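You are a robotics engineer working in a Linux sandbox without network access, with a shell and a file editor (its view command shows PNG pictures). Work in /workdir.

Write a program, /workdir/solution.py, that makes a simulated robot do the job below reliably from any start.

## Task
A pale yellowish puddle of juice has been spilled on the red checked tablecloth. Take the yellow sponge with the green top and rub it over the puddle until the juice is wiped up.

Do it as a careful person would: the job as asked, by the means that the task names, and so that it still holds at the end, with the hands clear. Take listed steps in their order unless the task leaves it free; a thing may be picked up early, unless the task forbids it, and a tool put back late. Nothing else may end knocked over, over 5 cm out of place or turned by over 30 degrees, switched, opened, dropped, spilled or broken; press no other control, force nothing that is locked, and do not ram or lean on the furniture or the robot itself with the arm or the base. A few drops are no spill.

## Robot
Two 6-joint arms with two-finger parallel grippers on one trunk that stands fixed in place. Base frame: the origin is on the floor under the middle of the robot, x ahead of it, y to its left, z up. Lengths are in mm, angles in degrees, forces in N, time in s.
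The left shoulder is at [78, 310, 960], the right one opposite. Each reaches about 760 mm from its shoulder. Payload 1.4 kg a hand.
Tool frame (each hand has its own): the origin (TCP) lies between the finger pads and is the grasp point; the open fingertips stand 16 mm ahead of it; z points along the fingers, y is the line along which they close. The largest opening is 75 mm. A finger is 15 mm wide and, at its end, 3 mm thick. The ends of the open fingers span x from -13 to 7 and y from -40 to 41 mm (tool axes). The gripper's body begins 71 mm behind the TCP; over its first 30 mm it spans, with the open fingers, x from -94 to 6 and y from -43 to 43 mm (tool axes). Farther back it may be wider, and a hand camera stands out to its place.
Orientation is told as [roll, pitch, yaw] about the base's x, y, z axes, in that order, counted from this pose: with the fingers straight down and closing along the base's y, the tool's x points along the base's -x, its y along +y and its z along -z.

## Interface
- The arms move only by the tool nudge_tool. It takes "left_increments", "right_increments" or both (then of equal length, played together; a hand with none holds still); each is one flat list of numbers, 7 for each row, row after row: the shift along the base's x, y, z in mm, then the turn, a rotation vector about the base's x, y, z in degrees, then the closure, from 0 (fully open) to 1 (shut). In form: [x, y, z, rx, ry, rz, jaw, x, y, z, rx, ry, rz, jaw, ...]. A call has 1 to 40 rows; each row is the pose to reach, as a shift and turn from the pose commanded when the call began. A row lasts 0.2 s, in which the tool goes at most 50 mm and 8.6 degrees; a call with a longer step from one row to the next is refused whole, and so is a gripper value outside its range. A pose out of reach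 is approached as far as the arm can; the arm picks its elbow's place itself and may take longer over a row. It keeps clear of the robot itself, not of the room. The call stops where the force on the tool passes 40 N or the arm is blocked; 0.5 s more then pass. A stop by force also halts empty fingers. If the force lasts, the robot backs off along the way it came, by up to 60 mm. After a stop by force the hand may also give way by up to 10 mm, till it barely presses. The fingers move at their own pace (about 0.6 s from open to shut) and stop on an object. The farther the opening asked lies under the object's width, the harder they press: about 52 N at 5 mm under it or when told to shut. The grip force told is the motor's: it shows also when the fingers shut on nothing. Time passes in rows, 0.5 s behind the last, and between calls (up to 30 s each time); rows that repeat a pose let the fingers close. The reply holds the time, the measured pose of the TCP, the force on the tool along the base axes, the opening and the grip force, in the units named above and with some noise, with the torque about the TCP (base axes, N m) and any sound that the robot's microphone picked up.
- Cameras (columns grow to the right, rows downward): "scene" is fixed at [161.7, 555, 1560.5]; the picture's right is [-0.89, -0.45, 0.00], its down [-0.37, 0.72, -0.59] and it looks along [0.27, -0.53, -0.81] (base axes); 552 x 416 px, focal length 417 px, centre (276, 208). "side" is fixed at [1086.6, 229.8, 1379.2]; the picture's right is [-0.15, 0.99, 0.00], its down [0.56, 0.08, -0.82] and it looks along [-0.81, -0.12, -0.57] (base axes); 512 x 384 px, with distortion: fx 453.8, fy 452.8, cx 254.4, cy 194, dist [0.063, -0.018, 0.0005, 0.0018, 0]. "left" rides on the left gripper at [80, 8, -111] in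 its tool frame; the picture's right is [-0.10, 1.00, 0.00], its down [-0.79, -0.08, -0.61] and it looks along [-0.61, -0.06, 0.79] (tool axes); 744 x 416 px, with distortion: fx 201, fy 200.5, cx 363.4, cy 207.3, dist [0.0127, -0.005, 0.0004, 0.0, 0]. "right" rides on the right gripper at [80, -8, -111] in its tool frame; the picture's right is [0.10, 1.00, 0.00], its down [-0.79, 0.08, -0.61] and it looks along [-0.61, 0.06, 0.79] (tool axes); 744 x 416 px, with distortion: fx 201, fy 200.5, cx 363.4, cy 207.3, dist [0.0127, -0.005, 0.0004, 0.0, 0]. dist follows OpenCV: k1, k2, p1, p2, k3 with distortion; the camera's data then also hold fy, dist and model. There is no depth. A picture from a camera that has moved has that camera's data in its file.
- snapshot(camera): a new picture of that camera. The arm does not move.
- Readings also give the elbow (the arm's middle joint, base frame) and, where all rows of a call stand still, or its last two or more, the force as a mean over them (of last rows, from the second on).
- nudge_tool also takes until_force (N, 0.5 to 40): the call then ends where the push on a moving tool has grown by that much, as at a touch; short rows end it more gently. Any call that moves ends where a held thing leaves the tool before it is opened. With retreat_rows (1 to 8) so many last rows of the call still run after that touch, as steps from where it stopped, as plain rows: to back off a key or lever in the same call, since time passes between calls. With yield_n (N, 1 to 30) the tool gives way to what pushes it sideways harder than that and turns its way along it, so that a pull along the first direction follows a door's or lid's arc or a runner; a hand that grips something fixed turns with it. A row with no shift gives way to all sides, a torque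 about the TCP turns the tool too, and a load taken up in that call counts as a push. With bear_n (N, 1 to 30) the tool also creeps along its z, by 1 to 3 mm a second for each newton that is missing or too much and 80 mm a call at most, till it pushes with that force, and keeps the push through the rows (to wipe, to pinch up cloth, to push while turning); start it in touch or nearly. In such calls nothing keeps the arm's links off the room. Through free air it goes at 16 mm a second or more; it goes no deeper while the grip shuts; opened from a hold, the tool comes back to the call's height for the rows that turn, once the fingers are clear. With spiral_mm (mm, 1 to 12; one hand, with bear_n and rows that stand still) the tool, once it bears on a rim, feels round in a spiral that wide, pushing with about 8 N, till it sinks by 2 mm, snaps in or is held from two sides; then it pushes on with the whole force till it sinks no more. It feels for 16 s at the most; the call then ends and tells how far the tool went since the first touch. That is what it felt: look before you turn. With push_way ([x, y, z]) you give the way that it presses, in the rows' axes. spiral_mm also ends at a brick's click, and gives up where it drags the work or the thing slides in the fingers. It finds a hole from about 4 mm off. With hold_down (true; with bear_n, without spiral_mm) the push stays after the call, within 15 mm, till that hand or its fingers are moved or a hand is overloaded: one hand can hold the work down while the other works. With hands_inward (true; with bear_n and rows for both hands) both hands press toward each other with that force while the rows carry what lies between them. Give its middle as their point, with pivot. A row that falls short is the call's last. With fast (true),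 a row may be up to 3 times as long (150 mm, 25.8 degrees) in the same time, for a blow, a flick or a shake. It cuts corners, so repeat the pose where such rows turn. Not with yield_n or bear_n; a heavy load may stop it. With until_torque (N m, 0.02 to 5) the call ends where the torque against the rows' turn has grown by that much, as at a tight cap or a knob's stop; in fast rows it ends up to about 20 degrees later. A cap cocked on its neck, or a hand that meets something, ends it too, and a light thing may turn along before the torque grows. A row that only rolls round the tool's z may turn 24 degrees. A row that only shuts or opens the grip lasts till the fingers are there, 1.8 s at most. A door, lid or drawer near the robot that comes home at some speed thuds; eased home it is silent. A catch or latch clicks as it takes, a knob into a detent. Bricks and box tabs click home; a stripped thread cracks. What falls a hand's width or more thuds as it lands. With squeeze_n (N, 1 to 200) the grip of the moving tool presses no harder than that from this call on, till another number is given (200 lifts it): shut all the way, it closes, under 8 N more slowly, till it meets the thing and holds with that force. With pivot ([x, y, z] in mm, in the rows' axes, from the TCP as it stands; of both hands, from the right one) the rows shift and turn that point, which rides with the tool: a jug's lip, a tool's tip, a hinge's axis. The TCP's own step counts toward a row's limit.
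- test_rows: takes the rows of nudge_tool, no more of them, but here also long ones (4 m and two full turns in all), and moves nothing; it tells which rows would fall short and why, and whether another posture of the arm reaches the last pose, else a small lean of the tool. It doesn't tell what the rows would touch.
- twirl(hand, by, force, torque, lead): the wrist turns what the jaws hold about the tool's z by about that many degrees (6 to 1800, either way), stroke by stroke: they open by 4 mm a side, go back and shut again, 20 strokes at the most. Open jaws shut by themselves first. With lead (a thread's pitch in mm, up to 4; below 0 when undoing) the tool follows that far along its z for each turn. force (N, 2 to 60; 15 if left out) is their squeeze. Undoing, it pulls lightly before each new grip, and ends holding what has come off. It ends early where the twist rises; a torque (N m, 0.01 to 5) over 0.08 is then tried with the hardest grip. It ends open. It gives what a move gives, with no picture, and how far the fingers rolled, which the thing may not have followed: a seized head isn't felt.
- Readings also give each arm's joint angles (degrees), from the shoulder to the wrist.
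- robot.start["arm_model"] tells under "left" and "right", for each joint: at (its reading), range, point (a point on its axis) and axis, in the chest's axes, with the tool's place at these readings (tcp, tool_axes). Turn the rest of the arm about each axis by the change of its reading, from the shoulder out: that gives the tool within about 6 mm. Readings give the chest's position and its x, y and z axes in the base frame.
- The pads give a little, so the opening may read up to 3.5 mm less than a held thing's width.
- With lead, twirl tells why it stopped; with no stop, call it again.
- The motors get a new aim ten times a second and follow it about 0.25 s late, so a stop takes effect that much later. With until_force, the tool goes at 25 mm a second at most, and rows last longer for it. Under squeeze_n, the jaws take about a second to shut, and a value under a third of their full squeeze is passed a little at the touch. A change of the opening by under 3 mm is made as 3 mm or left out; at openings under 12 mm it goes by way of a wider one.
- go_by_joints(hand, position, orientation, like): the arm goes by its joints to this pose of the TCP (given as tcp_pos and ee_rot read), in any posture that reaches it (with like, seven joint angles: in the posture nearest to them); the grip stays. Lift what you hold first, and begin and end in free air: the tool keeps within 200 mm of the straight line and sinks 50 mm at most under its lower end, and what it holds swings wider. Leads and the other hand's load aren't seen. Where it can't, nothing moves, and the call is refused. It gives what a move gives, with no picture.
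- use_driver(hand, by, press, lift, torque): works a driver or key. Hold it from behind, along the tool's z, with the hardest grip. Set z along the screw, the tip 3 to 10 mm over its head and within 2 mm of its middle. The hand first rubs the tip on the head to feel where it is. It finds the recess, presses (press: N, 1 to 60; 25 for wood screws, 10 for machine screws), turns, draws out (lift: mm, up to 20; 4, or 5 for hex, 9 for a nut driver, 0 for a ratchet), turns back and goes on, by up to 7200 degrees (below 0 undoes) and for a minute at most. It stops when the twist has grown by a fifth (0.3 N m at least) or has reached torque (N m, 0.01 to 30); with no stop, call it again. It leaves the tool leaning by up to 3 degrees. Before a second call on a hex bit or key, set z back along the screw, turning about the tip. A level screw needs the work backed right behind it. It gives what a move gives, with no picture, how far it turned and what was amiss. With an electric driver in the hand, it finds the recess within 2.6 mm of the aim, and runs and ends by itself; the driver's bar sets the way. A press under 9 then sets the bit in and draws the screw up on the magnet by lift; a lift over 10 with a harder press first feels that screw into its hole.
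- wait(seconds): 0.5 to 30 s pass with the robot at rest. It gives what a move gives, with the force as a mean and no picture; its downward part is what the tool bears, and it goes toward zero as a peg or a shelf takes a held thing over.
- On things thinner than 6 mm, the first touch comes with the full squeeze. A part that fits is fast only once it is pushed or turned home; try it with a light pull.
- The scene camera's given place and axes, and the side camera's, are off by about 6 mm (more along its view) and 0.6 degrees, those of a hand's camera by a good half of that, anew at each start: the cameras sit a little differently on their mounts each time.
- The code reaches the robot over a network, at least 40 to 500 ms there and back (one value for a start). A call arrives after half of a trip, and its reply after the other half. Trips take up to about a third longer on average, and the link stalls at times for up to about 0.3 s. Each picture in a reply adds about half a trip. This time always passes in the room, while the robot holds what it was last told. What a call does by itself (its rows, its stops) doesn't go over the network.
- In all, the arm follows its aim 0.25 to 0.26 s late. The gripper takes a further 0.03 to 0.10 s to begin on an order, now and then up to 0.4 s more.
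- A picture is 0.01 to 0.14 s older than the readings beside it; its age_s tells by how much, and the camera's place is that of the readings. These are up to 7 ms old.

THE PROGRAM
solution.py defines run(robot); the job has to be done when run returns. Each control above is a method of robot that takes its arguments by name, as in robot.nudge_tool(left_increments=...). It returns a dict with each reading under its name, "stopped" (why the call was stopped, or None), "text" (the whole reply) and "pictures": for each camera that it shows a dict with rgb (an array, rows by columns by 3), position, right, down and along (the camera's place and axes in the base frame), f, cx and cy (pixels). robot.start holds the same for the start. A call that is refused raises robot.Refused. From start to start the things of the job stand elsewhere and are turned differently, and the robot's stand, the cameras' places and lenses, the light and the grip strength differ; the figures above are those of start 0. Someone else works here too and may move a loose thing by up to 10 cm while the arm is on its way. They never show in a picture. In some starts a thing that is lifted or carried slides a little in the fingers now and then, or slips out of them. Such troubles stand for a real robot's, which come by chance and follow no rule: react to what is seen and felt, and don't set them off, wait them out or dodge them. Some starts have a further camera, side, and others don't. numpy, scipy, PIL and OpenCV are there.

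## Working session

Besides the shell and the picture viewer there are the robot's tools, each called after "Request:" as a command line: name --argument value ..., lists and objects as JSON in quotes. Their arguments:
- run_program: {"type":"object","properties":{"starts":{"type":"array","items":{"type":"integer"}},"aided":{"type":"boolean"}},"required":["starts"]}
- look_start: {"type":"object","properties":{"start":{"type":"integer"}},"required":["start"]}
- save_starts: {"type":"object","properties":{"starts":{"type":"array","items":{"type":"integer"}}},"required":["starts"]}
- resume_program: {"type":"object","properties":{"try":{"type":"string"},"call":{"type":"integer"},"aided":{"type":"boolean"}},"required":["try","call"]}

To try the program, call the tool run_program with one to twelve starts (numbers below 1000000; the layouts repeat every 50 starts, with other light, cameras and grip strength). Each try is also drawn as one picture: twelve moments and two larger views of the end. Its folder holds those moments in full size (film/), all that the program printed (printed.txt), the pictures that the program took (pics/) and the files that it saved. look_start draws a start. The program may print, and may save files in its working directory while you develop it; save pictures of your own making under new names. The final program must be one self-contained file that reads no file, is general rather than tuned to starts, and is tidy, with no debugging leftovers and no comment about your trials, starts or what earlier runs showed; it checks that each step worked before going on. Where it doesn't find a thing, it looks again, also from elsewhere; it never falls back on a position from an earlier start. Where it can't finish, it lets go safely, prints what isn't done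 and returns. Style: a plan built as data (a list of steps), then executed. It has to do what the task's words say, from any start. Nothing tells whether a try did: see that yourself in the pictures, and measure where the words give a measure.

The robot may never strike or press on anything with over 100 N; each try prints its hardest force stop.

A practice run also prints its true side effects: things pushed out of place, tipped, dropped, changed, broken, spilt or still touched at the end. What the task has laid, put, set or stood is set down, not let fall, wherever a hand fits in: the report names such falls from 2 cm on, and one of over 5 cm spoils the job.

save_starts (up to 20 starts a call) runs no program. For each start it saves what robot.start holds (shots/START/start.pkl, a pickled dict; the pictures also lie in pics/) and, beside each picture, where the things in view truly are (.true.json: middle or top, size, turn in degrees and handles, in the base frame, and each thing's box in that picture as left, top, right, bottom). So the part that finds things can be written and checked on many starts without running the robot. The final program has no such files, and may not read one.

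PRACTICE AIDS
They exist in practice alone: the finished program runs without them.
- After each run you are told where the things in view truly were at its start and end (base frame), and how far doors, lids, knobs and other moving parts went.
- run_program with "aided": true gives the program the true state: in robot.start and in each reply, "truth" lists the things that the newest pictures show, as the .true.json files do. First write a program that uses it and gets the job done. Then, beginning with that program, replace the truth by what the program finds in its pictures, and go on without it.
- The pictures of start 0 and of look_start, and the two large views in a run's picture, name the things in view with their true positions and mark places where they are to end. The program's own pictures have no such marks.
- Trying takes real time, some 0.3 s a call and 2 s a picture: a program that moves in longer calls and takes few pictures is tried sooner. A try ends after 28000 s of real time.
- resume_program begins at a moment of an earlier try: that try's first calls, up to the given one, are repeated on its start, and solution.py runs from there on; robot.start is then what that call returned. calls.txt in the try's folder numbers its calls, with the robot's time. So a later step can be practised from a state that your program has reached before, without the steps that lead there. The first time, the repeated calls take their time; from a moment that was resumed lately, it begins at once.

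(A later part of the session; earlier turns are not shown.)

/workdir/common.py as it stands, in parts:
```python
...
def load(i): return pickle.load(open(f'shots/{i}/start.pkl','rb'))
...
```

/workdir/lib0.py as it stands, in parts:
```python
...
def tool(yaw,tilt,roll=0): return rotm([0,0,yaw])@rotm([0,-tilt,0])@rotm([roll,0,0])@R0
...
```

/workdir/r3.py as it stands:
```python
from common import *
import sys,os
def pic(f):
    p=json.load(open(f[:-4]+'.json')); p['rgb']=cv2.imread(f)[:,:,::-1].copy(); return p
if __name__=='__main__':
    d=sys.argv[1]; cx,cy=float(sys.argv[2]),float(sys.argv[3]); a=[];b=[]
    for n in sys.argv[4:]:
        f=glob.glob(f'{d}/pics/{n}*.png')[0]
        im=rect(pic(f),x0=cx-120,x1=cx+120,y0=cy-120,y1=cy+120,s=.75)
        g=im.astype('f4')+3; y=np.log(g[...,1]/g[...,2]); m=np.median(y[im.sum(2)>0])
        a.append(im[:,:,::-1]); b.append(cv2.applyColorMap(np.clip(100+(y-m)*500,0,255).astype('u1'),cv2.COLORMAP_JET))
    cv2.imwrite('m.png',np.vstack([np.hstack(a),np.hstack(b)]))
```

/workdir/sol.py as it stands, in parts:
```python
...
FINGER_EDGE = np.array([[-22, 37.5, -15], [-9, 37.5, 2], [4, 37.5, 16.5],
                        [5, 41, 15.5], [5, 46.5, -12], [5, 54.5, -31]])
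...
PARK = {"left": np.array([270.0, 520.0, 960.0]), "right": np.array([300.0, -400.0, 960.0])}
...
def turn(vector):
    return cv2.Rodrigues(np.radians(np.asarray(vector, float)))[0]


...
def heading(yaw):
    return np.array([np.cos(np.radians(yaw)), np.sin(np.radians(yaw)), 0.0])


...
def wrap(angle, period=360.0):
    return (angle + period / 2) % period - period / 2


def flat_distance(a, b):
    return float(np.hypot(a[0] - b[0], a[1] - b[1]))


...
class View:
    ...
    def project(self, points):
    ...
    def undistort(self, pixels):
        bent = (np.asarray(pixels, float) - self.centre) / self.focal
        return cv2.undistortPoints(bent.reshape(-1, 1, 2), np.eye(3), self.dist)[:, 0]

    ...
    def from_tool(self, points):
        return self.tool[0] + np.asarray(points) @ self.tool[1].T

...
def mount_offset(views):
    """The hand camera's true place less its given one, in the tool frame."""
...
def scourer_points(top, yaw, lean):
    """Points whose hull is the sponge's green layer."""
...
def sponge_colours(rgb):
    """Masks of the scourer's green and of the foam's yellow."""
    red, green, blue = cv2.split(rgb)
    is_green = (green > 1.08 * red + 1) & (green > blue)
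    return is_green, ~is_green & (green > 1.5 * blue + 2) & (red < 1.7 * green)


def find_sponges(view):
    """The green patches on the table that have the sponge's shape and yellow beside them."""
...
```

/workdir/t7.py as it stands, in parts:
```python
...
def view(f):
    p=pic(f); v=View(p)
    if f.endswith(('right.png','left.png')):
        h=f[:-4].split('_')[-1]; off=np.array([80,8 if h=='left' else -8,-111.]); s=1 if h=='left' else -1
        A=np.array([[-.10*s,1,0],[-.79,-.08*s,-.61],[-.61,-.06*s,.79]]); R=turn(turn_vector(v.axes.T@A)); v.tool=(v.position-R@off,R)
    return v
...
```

```bash
cd /workdir && cat > t35.py <<'EOF'
# hover picture with model overlay + first two hold pictures
from t7 import *
import sol
num=lambda f:int(f.split('/')[-1].split('_')[0])
d=sys.argv[1]; h=sys.argv[2]
fs=sorted(glob.glob(d+f'/pics/*{h}.png'),key=num)
off=mount_offset([view(x) for x in fs[:3]]); print(off,[mount_offset([view(x)]).round(1) for x in fs[:5]])
ts=[]
for f in fs[2:8]:
    v=view(f); v.position=v.position+v.tool[1]@off
    S=find_sponges(v); im=cv2.resize(cv2.imread(f),None,fx=2,fy=2)
    for s in(1,-1): cv2.polylines(im,[(v.project(v.from_tool(FINGER_EDGE*[1,s,1]))*2+.5).round().astype('i4')],False,(255,255,0))
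    for s in S:
        print(f[-13:],v.tool[0].round(1),s.top.round(1),round(s.yaw,1),s.lean.round(1),round(s.misfit,2),'tool frame',((s.top-v.tool[0])@v.tool[1]).round(1))
        p=scourer_points(s.top,s.yaw,s.lean); cv2.polylines(im,[cv2.convexHull((v.project(p)*2+.5).round().astype('i4'))],True,(255,0,255))
        b=p[32:]-26*turn([*s.lean,0])[:,2]; cv2.polylines(im,[(v.project(b)*2+.5).round().astype('i4')],True,(0,0,255))
    ts.append(im[60:560,520:1000])
cv2.imwrite('m.png',(np.vstack([np.hstack(ts[k:k+3]) for k in (0,3)])*1.3).clip(0,255).astype('u1'))
EOF
python3 t35.py runs/040_start532 right
```

```text
[ 2.22044605e-16 -2.70000000e+00  1.50000000e+00] [array([ 0.6, -2.7,  1.2]), array([ 0.6, -2.7,  0. ]), array([-1.5, -3.3,  5.1]), array([-1.2, -3. ,  3.9]), array([-0.9, -3. ,  3. ])]
014_right.png [498.9  39.3 890.5] [477.9  77.3 793.3] -80.2 [-1.1  5.1] 0.48 tool frame [ 22.1  20.8 102. ]
016_right.png [483.3  79.1 843.9] [482.4  72.3 792.2] -81.0 [-1.1  4.6] 0.34 tool frame [31.5  5.7 41.2]
019_right.png [488.   69.  834.7] [483.   73.  791.9] -80.9 [-0.9  4.5] 0.35 tool frame [17.6  7.3 38.9]
```

View /workdir/m.png

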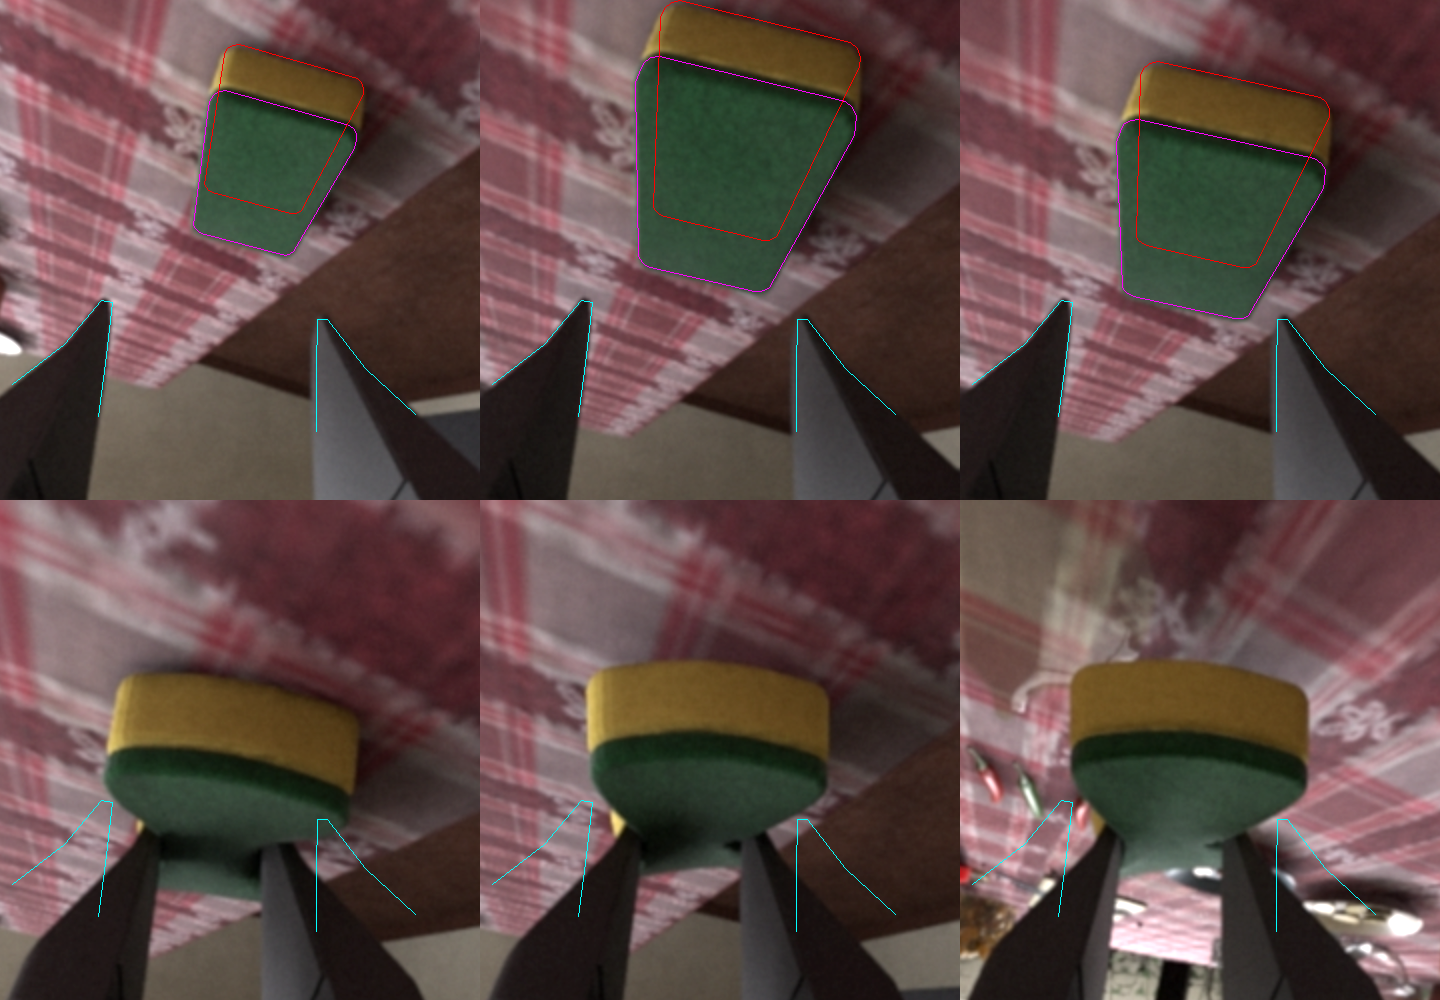

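```bash
cd /workdir && cat > t36.py <<'EOF'
# all grasps: last hover picture, closed picture, lifted picture
from t7 import *
import multiprocessing as mp, pickle
num=lambda f:int(f.split('/')[-1].split('_')[0])
def endface(v):
    g,y=sponge_colours(cv2.GaussianBlur(v.rgb,(0,0),1.0))
    m=np.zeros(g.shape,bool); m[60:260,260:490]=True
    y=cv2.morphologyEx((y&m&(v.rgb[...,1]>1.8*v.rgb[...,2])).astype('u1'),cv2.MORPH_OPEN,np.ones((7,7),'u1'))
    L,n=ndimage.label(y)
    if not n: return None
    b=L==1+np.argmax(np.bincount(L.ravel())[1:]); px=np.argwhere(b)[:,::-1].astype(float)
    if len(px)<800: return None
    xy=v.undistort(px); r=(np.c_[xy,np.ones(len(xy))]@v.axes)@v.tool[1]; o=(v.position-v.tool[0])@v.tool[1]
    ax=np.array([-.61,0,.79]); P=o+r*(100/(r@ax))[:,None]
    u=np.c_[P[:,1],P@np.array([-.79,0,-.61])]; w,e=np.linalg.eigh(np.cov(u.T))
    return u[:,0].mean(),wrap(np.degrees(np.arctan2(e[1,1],e[0,1])),180),np.ptp(u[:,0]),u[:,1].mean()
def f(d):
    out=[]
    for h in PARK:
        fs=sorted(glob.glob(d+f'/pics/*{h}.png'),key=num); V=[view(x) for x in fs]
        for k in range(3,len(fs)-1):
            a,b,c=V[k-1:k+2]
            if b.tool[0][2]<803 and 33<a.tool[0][2]-b.tool[0][2]<62 and flat_distance(a.tool[0],b.tool[0])<14 and c.tool[0][2]>b.tool[0][2]+15 and flat_distance(c.tool[0],b.tool[0])<25:
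                off=mount_offset(V[max(0,k-3):k])
                for v in(a,b,c): v.position=v.position+v.tool[1]@off
                S=find_sponges(a)
                if not S: continue
                s=S[0]; T=turn([*s.lean,0]); side=T@heading(s.yaw+90); side*=np.sign(side@a.tool[1][:,1])
                d_=b.tool[0]-a.tool[0]
                tips=[(a.tool[0]+T@d_+b.tool[1]@[4,q*37.5,16.5]-s.top) for q in(1,-1)]
                out.append(dict(f=fs[k-1:k+2],gap=(tips[0]@side-31.5,-tips[1]@side-31.5),roll=np.degrees(np.arcsin(b.tool[1][:,1]@T[:,2])),leanroll=np.degrees(np.arcsin(side[2])),depth=[-t@T[:,2] for t in tips],e1=endface(b),e2=endface(c)))
    return out
if __name__=='__main__':
    ds=[d for a in sys.argv[1:] for d in sorted(glob.glob(f'runs/{a}*'))]
    R=[x for o in mp.Pool(2).map(f,ds) for x in o]; pickle.dump(R,open('grasps.pkl','wb')); print(len(R))
EOF
time python3 t36.py 017 018 020 021 029 030 034 035 037 038 039 040; cat > t37.py <<'EOF'
import pickle,numpy as np
R=[r for r in pickle.load(open('grasps.pkl','rb')) if r['e1'] and r['e2']]
g=np.array([min(r['gap']) for r in R]); print(len(R),'min gap pct',np.percentile(g,[0,2,5,25,50,75]).round(1))
for k in(0,1,2,3): print(k,np.percentile([r['e2'][k] for r in R],[0,2,5,25,50,75,95,98,100]).round(1))
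print('true roll',np.percentile([r['roll'] for r in R],[0,2,5,25,50,75,95,98,100]).round(1))
def show(r): print(r['f'][1][5:].replace('/pics',''),'gap',np.round(r['gap'],1),'roll',round(r['roll'],1),'lean',round(r['leanroll'],1),'dep',np.round(r['depth']),'closed',np.round(r['e1'][:2],1),'lift',np.round(r['e2'],1))
for r in sorted(R,key=lambda r:-abs(r['e2'][1]))[:10]: show(r)
print()
for r in sorted(R,key=lambda r:min(r['gap']))[:12]: show(r)
print(); [show(r) for r in R if '532' in r['f'][0]]
EOF
python3 t37.py
```

```text
229
228 min gap pct [0.1 1.6 2.2 4.  4.9 5.4]
0 [-3.3 -2.8 -2.1 -1.1  1.1  2.1  3.7  4.4  5.4]
1 [-16.8  -7.4  -3.6  -1.2   0.    1.6   9.7  12.7  14.2]
2 [40.3 47.9 49.6 53.9 56.4 58.5 62.4 64.2 68.7]
3 [-42.9 -40.8 -39.9 -35.5 -32.  -27.4 -22.9 -21.6 -16.2]
true roll [-11.2  -9.9  -7.6  -1.2   0.3   1.6   4.3   6.7  12.3]
039_start532/025_right.png gap [8.5 2.9] roll -7.3 lean 4.5 dep [24. 15.] closed [ 0.8 -6.5] lift [ -1.7 -16.8  61.5 -27.6]
017_start7/023_left.png gap [ 0.8 10. ] roll -10.2 lean 1.7 dep [26. 13.] closed [ 1.9 12.1] lift [  2.   14.2  55.1 -20.2]
039_start507/132_left.png gap [2.8 8.1] roll -9.8 lean 1.8 dep [23. 11.] closed [ 2. 12.] lift [  2.1  13.9  57.  -23.4]
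020_start567807/025_left.png gap [1.6 9.2] roll -10.1 lean 1.9 dep [24. 11.] closed [ 3.  12.2] lift [  3.2  13.6  47.9 -19.7]
039_start507/023_left.png gap [1.2 9.7] roll -9.9 lean 1.8 dep [22.  9.] closed [ 2.3 11.8] lift [  2.2  13.2  55.5 -24.6]
038_start24/023_left.png gap [1.8 8.9] roll -10.7 lean -1.7 dep [23.  9.] closed [ 3.2 10.4] lift [  3.6  13.1  57.9 -32. ]
038_start57/134_right.png gap [7.8 3.7] roll 7.0 lean 1.1 dep [13. 23.] closed [ -3.2 -11.7] lift [ -3.2 -12.5  40.3 -16.2]
038_start24/134_left.png gap [4.3 6.3] roll -11.2 lean -0.5 dep [22.  8.] closed [ 3.5 11. ] lift [  3.7  12.3  59.  -33.1]
021_start7/118_left.png gap [2.7 8.3] roll -9.3 lean 1.3 dep [21.  9.] closed [ 1.9 10.2] lift [  2.   11.9  54.3 -25.5]
021_start7/022_left.png gap [1.7 9.2] roll -10.0 lean 1.7 dep [19.  6.] closed [ 1.8 11.3] lift [  1.4  11.6  53.8 -26.6]

034_start233/048_left.png gap [ 0.1 11.3] roll -7.4 lean -2.2 dep [23. 14.] closed [5.3 7.6] lift [  5.4   8.3  51.8 -35.5]
017_start7/023_left.png gap [ 0.8 10. ] roll -10.2 lean 1.7 dep [26. 13.] closed [ 1.9 12.1] lift [  2.   14.2  55.1 -20.2]
039_start507/023_left.png gap [1.2 9.7] roll -9.9 lean 1.8 dep [22.  9.] closed [ 2.3 11.8] lift [  2.2  13.2  55.5 -24.6]
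020_start223424/026_left.png gap [ 1.3 10.1] roll -7.2 lean -1.3 dep [19. 10.] closed [3.4 9.6] lift [  3.1  10.1  58.6 -30. ]
020_start567807/056_right.png gap [10.2  1.6] roll 4.9 lean 0.5 dep [18. 24.] closed [-1.4 -5.7] lift [ -0.4  -5.5  65.3 -29.8]
020_start567807/025_left.png gap [1.6 9.2] roll -10.1 lean 1.9 dep [24. 11.] closed [ 3.  12.2] lift [  3.2  13.6  47.9 -19.7]
021_start7/022_left.png gap [1.7 9.2] roll -10.0 lean 1.7 dep [19.  6.] closed [ 1.8 11.3] lift [  1.4  11.6  53.8 -26.6]
037_start33/048_left.png gap [ 1.8 10.2] roll 0.1 lean -1.6 dep [23. 23.] closed [3.2 1.7] lift [  3.1   1.8  54.6 -35.2]
038_start24/023_left.png gap [1.8 8.9] roll -10.7 lean -1.7 dep [23.  9.] closed [ 3.2 10.4] lift [  3.6  13.1  57.9 -32. ]
021_start9/023_left.png gap [10.2  1.8] roll -0.6 lean 0.7 dep [23. 23.] closed [1.4 0.5] lift [  1.8   0.9  54.6 -34. ]
038_start7/059_right.png gap [10.1  1.8] roll 2.2 lean 2.6 dep [20. 23.] closed [-3.6 -4. ] lift [ -3.3  -4.   56.4 -28.8]
035_start133/051_left.png gap [2.1 9.8] roll -2.3 lean -2.9 dep [25. 22.] closed [3.7 4.2] lift [  2.7   3.8  53.8 -34.1]

039_start532/025_right.png gap [8.5 2.9] roll -7.3 lean 4.5 dep [24. 15.] closed [ 0.8 -6.5] lift [ -1.7 -16.8  61.5 -27.6]
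040_start532/109_left.png gap [5.1 6.9] roll -0.7 lean 1.0 dep [23. 22.] closed [1.9 0.6] lift [  2.9   1.2  49.4 -37. ]
040_start532/025_right.png gap [5.2 6.1] roll -8.0 lean 4.6 dep [23. 13.] closed [1.  5.3] lift [ -1.8  -1.2  59.8 -35. ]
real	2m31.064s
user	4m21.219s
sys	0m20.092s
```

```bash
cd /workdir && cat > t38.py <<'EOF'
import pickle,numpy as np,cv2,sys
R=[r for r in pickle.load(open('grasps.pkl','rb')) if r['e1'] and r['e2']]
pick=lambda s:[r for r in R if s in r['f'][1]][0]
sel=[pick(s) for s in('039_start532/pics/025','040_start532/pics/025','039_start507/pics/023','034_start233/pics/048','038_start57/pics/134')]+[[r for r in R if '039_start512' in r['f'][1]][1]]
def tile(f,t): 
    im=(cv2.resize(cv2.imread(f)[90:270,275:465],None,fx=1.4,fy=1.4)*1.5).clip(0,255).astype('u1'); cv2.putText(im,t,(2,14),0,.45,(255,255,255)); return im
cv2.imwrite('m.png',np.hstack([np.vstack([tile(f,r['f'][1][5:].replace('/pics','')[:-4]) for f in r['f'][1:]]) for r in sel]))
d=np.array([r['e2'][1]+1.2*r['roll'] for r in R]); print(np.percentile(d,[0,1,2,5,25,50,75,95,98,99,100]).round(1))
for k in np.argsort(-abs(d))[:8]: r=R[k]; print(r['f'][1],d[k].round(1),round(r['roll'],1),np.round(r['gap'],1),np.round(r['depth']))
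EOF
python3 t38.py; grep -h -A1 "set_opening [a-z]* 36" runs/0{17,18,20,21,29,34,35,37,38}_*/trace.txt | grep check_hold | grep -o "g[0-9.]*/[0-9.]*" | cut -d/ -f2 | sort -n | awk '{a[NR]=$1} END{print NR,a[1],a[2],a[3],a[int(NR*.05)],a[int(NR*.25)],a[int(NR*.5)],a[int(NR*.75)],a[NR]}'
```

```text
[-25.6  -3.8  -1.6  -1.1  -0.2   0.3   1.    2.    3.7   4.5   8.3]
runs/039_start532/pics/025_right.png -25.6 -7.3 [8.5 2.9] [24. 15.]
runs/040_start532/pics/025_right.png -10.8 -8.0 [5.2 6.1] [23. 13.]
runs/038_start33/pics/131_left.png 8.3 12.3 [4.7 5.6] [ 9. 25.]
runs/034_start283/pics/182_left.png 5.4 8.9 [4.8 6.3] [13. 25.]
runs/039_start535/pics/022_left.png 4.7 5.2 [6.7 5. ] [19. 26.]
runs/038_start57/pics/134_right.png -4.2 7.0 [7.8 3.7] [13. 23.]
runs/034_start283/pics/082_left.png 4.1 6.1 [6.4 5.2] [20. 28.]
runs/030_start35/pics/023_left.png 4.1 4.2 [5.5 6.3] [20. 25.]
188 5.4 5.4 6.0 6.6 7.8 8.2 8.7 10.4
```

View /workdir/m.png

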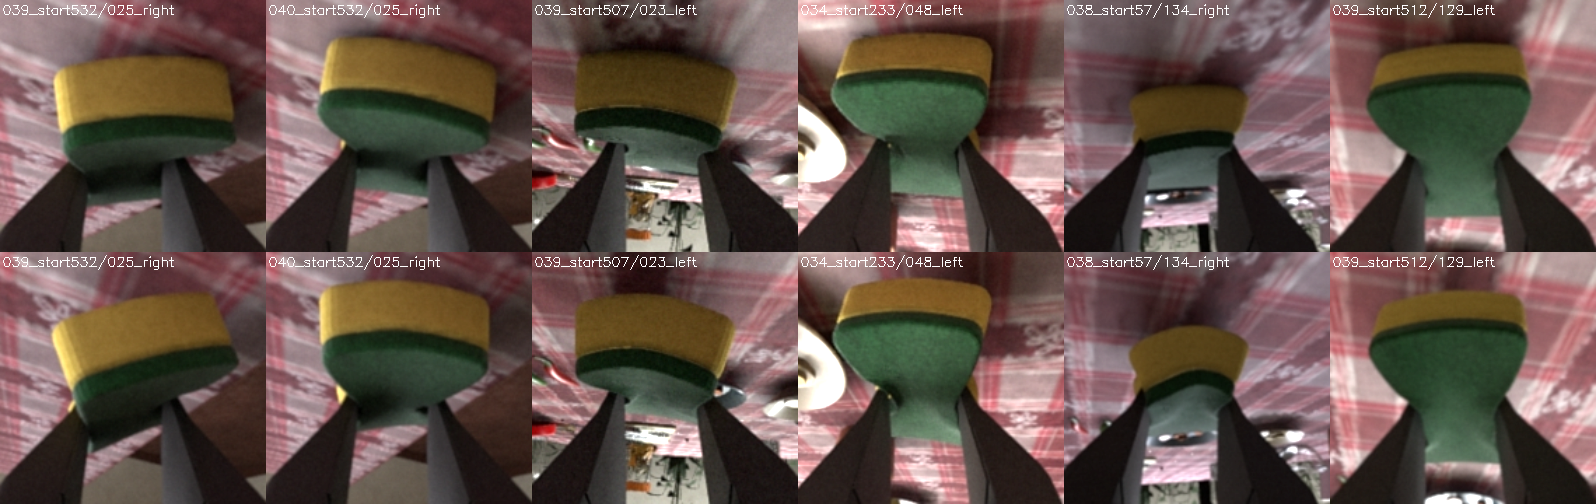

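```bash
cd /workdir && cat src/a_head.py src/b_view.py
```

```text
"""Wipe a puddle of juice off the tablecloth with the sponge.

Lengths are in mm and angles in degrees, in the robot's base frame.
"""
from collections import namedtuple
from functools import lru_cache
from itertools import product

import cv2
import numpy as np
from scipy import ndimage
from scipy.optimize import least_squares
from scipy.spatial.transform import Rotation

TABLE_Z = 760.0                 # nominal; each grasp measures the height anew
SPONGE_L, SPONGE_W, SPONGE_H = 93.0, 63.0, 32.0
SPONGE_CORNER = 7.0             # radius of its upright edges
SCOURER_H = 6.0                 # thickness of its green layer

# Outline of an open finger as the hand camera sees it, in the tool frame.
FINGER_EDGE = np.array([[-22, 37.5, -15], [-9, 37.5, 2], [4, 37.5, 16.5],
                        [5, 41, 15.5], [5, 46.5, -12], [5, 54.5, -31]])
FINGER_ROOT = np.array([[5, 66, -50], [5, 66, -75], [-50, 37.5, -45]])
PALM = np.array([[5, -66, -60], [5, 66, -60], [5, 45, -125], [5, -45, -125]])

OPENING = 75.0
TIP_LENGTH = 16.0               # from the TCP to the fingertips
TIP_CLEARANCE = 10.0            # from the fingertips to the table in a grasp
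GRIP_WIDTH = 36.0               # the foam is pinched to this width
HOLD_FORCE = 2.0                # least grip force that shows foam between the fingers, N
HOVER = 42.0                    # height over the grasp of the last look
LIFT, CARRY = 30.0, 22.0        # heights over the table to which the sponge is lifted and then sent
SAG = 4.0                       # the lifted sponge hangs so much lower in the fingers
RUN_IN = 24.0                   # length of the straight way down to an exact pose
PUSH = 90.0                     # length of the push that brings a sponge in reach
PUSH_WIDTH = 14.0               # opening of the fingers in that push
LEAST_ELBOW_BEND = 30.0
PARK = {"left": np.array([270.0, 520.0, 960.0]), "right": np.array([300.0, -400.0, 960.0])}
OTHER = {"left": "right", "right": "left"}
LOOKOUTS = [("left", 330.0), ("left", 150.0), ("right", 0.0), ("right", -200.0)]  # hand and y

WIPE_MARGIN = 14.0              # the strokes cover so much more than the juice that was seen
CREEP = 20.0                    # the puddle may spread by so much while the sponge is fetched
LANE_SPACING = 36.0
LEAST_STROKE = 110.0
THING_CLEARANCE = 30.0          # from the wiping sponge to other things
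DRAG = (12.0, 32.0)             # the hand trails its command by this much when it rubs lightly
IN_PLACE = (30.0, 20.0)         # a sponge that is off by less distance and angle lies in its place
MOST_ATTEMPTS = 14
MOST_WIPES = 4

DRY_TINT, WET_TINT = 0.05, 0.06
SPONGE_GLOW = 38.0              # the foam tints the cloth this far round it
CELL = 2.0                      # the table is mapped in cells of this size
GRID = np.stack(np.meshgrid(np.arange(260, 840, CELL), np.arange(-480, 560, CELL), [TABLE_Z],
                            indexing="ij"), -1)[:, :, 0]

UP = np.array([0.0, 0.0, 1.0])
FINGERS_DOWN = np.diag([-1.0, 1.0, -1.0])


# ---------------------------------------------------------------- geometry

def turn(vector):
    return cv2.Rodrigues(np.radians(np.asarray(vector, float)))[0]


def turn_vector(matrix):
    return Rotation.from_matrix(matrix).as_rotvec(degrees=True)


def remainder(move, done):
    """What is left of a move (a shift and a turn vector) after part of it is done."""
    return np.r_[move[:3] - done[:3], turn_vector(turn(move[3:]) @ turn(done[3:]).T)]


def heading(yaw):
    return np.array([np.cos(np.radians(yaw)), np.sin(np.radians(yaw)), 0.0])


def bearing(vector):
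    return np.degrees(np.arctan2(vector[1], vector[0]))


def wrap(angle, period=360.0):
    return (angle + period / 2) % period - period / 2


def flat_distance(a, b):
    return float(np.hypot(a[0] - b[0], a[1] - b[1]))


def tool_axes(yaw, tilt, roll=0.0):
    """Fingers down, leaning by tilt toward the heading yaw and by roll to its left."""
    return turn(yaw * UP) @ turn([roll, 0, 0]) @ turn([0, -tilt, 0]) @ FINGERS_DOWN


def tool_yaw(tool):
    return bearing(np.cross(tool[:, 1], UP))


def read_pose(reply, hand):
    angles = Rotation.from_euler("xyz", reply[hand + "_ee_rot"], degrees=True)
    return np.array(reply[hand + "_tcp_pos"], float), angles.as_matrix() @ FINGERS_DOWN


# ------------------------------------------------------------------ vision

class View:
    """One picture with its camera.

    tool is the pose of the hand that carries the camera; balls, as (centre,
    radius), enclose the arms that may stand in a fixed camera's way.
    """

    def __init__(self, picture, tool=None, balls=()):
        self.rgb = np.asarray(picture["rgb"])[..., :3].astype(np.float32)
        self.position = np.array(picture["position"], float)
        self.axes = np.array([picture[k] for k in ("right", "down", "along")], float)
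        self.focal = np.array([picture["f"], picture.get("fy") or picture["f"]], float)
        self.centre = np.array([picture["cx"], picture["cy"]], float)
        dist = picture.get("dist")
        self.dist = np.zeros(5) if dist is None else np.array(dist, float)
        self.tool = tool
        self.balls = balls

    def ideal(self, points):
        """Distortion-free picture coordinates of points, in focal lengths."""
        local = (np.asarray(points, float) - self.position) @ self.axes.T
        return local[..., :2] / np.maximum(local[..., 2:], 1e-3)

    def project(self, points):
        xy = self.ideal(points)
        x, y = np.moveaxis(np.clip(xy, -2.2, 2.2), -1, 0)
        k1, k2, p1, p2, k3 = self.dist
        r2 = x * x + y * y
        gain = 1 + r2 * (k1 + r2 * (k2 + r2 * k3))
        bent = np.stack([x * gain + 2 * p1 * x * y + p2 * (r2 + 2 * x * x),
                         y * gain + 2 * p2 * x * y + p1 * (r2 + 2 * y * y)], -1)
        return np.where(r2[..., None] < 4.8, bent, 3 * np.clip(xy, -9, 9)) * self.focal + self.centre

    def undistort(self, pixels):
        bent = (np.asarray(pixels, float) - self.centre) / self.focal
        return cv2.undistortPoints(bent.reshape(-1, 1, 2), np.eye(3), self.dist)[:, 0]

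    def onto_plane(self, pixels, z):
        xy = self.undistort(pixels)
        rays = np.c_[xy, np.ones(len(xy))] @ self.axes
        return self.position + rays * (z - self.position[2]) / np.minimum(rays[:, 2:], -1e-3)

    def from_tool(self, points):
        return self.tool[0] + np.asarray(points) @ self.tool[1].T

    def usable(self):
        """Pixels away from the border, from the arms and from the camera's own open gripper."""
        mask = np.zeros(self.rgb.shape[:2], np.uint8)
        mask[2:-2, 2:-2] = 1
        for centre, radius in self.balls:
            depth = (centre - self.position) @ self.axes[2]
            if depth > radius:
                pixel = self.ideal(centre) * self.focal + self.centre
                cv2.circle(mask, [int(value) for value in pixel], int(radius * self.focal[0] / depth), 0, -1)
        if self.tool is not None:
            finger = np.vstack([FINGER_EDGE, FINGER_ROOT])
            for part in (finger, finger * [1, -1, 1], PALM):
                outline = self.project(self.from_tool(part)).round().astype(np.int32)
                cv2.fillPoly(mask, [outline], 0)
                cv2.polylines(mask, [outline], True, 0, 7)
        return mask > 0


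def finger_contrast(view, offsets):
    """How well the fingers' outline fits the picture for each shift of the camera on its mount."""
    shade = np.log(cv2.GaussianBlur(view.rgb[..., 0], (0, 0), 0.8) + 10)
    total = np.zeros(len(offsets))
    for side in (1, -1):
        edge = FINGER_EDGE * [1, side, 1]
        line = np.vstack([np.linspace(a, b, 8, endpoint=False) for a, b in zip(edge, edge[1:])])
        outline = view.project(view.from_tool(line))
        normal = np.gradient(outline, axis=0)[:, ::-1] * [1, -1]
        normal /= np.linalg.norm(normal, axis=1, keepdims=True)
        normal *= np.sign(np.sum(normal * (outline - outline.mean(0))))
        pixels = view.project(view.from_tool(line[None] - offsets[:, None]))
        outside, inside = (ndimage.map_coordinates(shade, (pixels + d * normal).T[::-1], order=1)
                           for d in (1.5, -1.5))
        total += np.tanh((outside - inside) / 0.6).mean(0)
    return total


def mount_offset(views):
    """The hand camera's true place less its given one, in the tool frame."""
    best = np.zeros(3)
    for span, step in ((13.5, 1.5), (1.5, 0.3)):
        ticks = np.arange(-span, span + step / 2, step)
        offsets = best + np.stack(np.meshgrid(ticks, ticks, ticks), -1).reshape(-1, 3)
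        score = np.mean([finger_contrast(view, offsets) for view in views], axis=0)
        best = offsets[np.argmax(score - 6e-4 * np.sum(offsets ** 2, axis=1))]
    return best


# top: middle of the green face; lean: how the picture's level differs from the true one
Sponge = namedtuple("Sponge", "top yaw lean misfit")


def scourer_points(top, yaw, lean):
    """Points whose hull is the sponge's green layer."""
    angles = np.radians(np.arange(0, 360, 22.5) + 11.25)
    way = np.c_[np.cos(angles), np.sin(angles)]
    core = np.sign(way) * (np.array([SPONGE_L, SPONGE_W]) / 2 - SPONGE_CORNER)
    rings = [np.c_[core + way * (SPONGE_CORNER - inset), np.full(len(way), -depth)]
             for inset, depth in ((1.5, 0), (0, 1.5), (0, SCOURER_H))]
    return top + np.vstack(rings) @ (turn([*lean, 0]) @ turn(yaw * UP)).T


def hull_distance(points, corners):
    """Signed distance of picture points from the convex hull of corners."""
    hull = corners[cv2.convexHull(corners.astype(np.float32), returnPoints=False)[:, 0]]
    normal = (np.roll(hull, -1, 0) - hull)[:, ::-1] * [1, -1]
    normal /= np.linalg.norm(normal, axis=1, keepdims=True) + 1e-12
    return np.max(points @ normal.T - np.sum(hull * normal, 1), axis=1)


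def fit_sponge(view, outline, guess, yaw):
    """Fit the green layer to outline pixels; a hand camera's height and level are left looser."""
    seen = view.undistort(outline) * view.focal[0]
    slack = np.array([2.0, 0.1, 0.1] if view.tool is None else [12.0, 4.0, 4.0])
    weight = np.sqrt(40 / len(seen))

    def gaps(x):
        return hull_distance(seen, view.ideal(scourer_points(x[:3], x[3], x[4:])) * view.focal[0])

    def residuals(x):
        gap = gaps(x)
        return np.r_[weight * gap / (1 + gap ** 2) ** 0.25, 0.5 * np.r_[x[2] - guess[2], x[4:]] / slack]

    fits = [least_squares(residuals, np.r_[guess, yaw + quarter, 0, 0], max_nfev=40) for quarter in (0, 90)]
    x = min(fits, key=lambda fit: fit.cost).x
    pixel = np.linalg.norm(x[:3] - view.position) / view.focal[0]
    return Sponge(x[:3], wrap(x[3], 180), x[4:], np.percentile(np.abs(gaps(x)), 85) * pixel)


def sponge_colours(rgb):
    """Masks of the scourer's green and of the foam's yellow."""
    red, green, blue = cv2.split(rgb)
    is_green = (green > 1.08 * red + 1) & (green > blue)
    return is_green, ~is_green & (green > 1.5 * blue + 2) & (red < 1.7 * green)


def find_sponges(view):
    """The green patches on the table that have the sponge's shape and yellow beside them."""
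    zoom = 2
    size = np.array(view.rgb.shape[1::-1]) * zoom
    green, yellow = sponge_colours(cv2.resize(cv2.GaussianBlur(view.rgb, (0, 0), 0.7), tuple(size)))
    green = cv2.morphologyEx(green.astype(np.uint8), cv2.MORPH_OPEN, np.ones((5, 5), np.uint8))
    by_yellow = ndimage.uniform_filter(yellow.astype(np.float32), 11) > 0.15
    usable = view.usable()
    found = []
    for contour in cv2.findContours(green, cv2.RETR_EXTERNAL, cv2.CHAIN_APPROX_NONE)[0]:
        if len(contour) < 60 or by_yellow[contour[:, 0, 1], contour[:, 0, 0]].mean() < 0.08:
            continue
        pixels = (contour[:, 0] + 0.5) / zoom - 0.5
        plan = view.onto_plane(pixels, TABLE_Z + SPONGE_H)[:, :2].astype(np.float32)
        middle, _, angle = cv2.minAreaRect(plan)
        share = cv2.contourArea(plan) / (SPONGE_L * SPONGE_W)
        if not (0.45 < share < 3.5 and 200 < middle[0] < 850 and abs(middle[1]) < 650):
            continue
        clear = usable[tuple(pixels.round().astype(int).clip(0, size // zoom - 1).T[::-1])]
        if clear.mean() < 0.55:
            continue
        outline = pixels[clear][::max(1, int(clear.sum()) // 120)]
        sponge = fit_sponge(view, outline, np.array([*middle, TABLE_Z + SPONGE_H]), angle)
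        if sponge.misfit < 4 and np.linalg.norm(sponge.lean) < 14:
            found.append(sponge)
    return found
```

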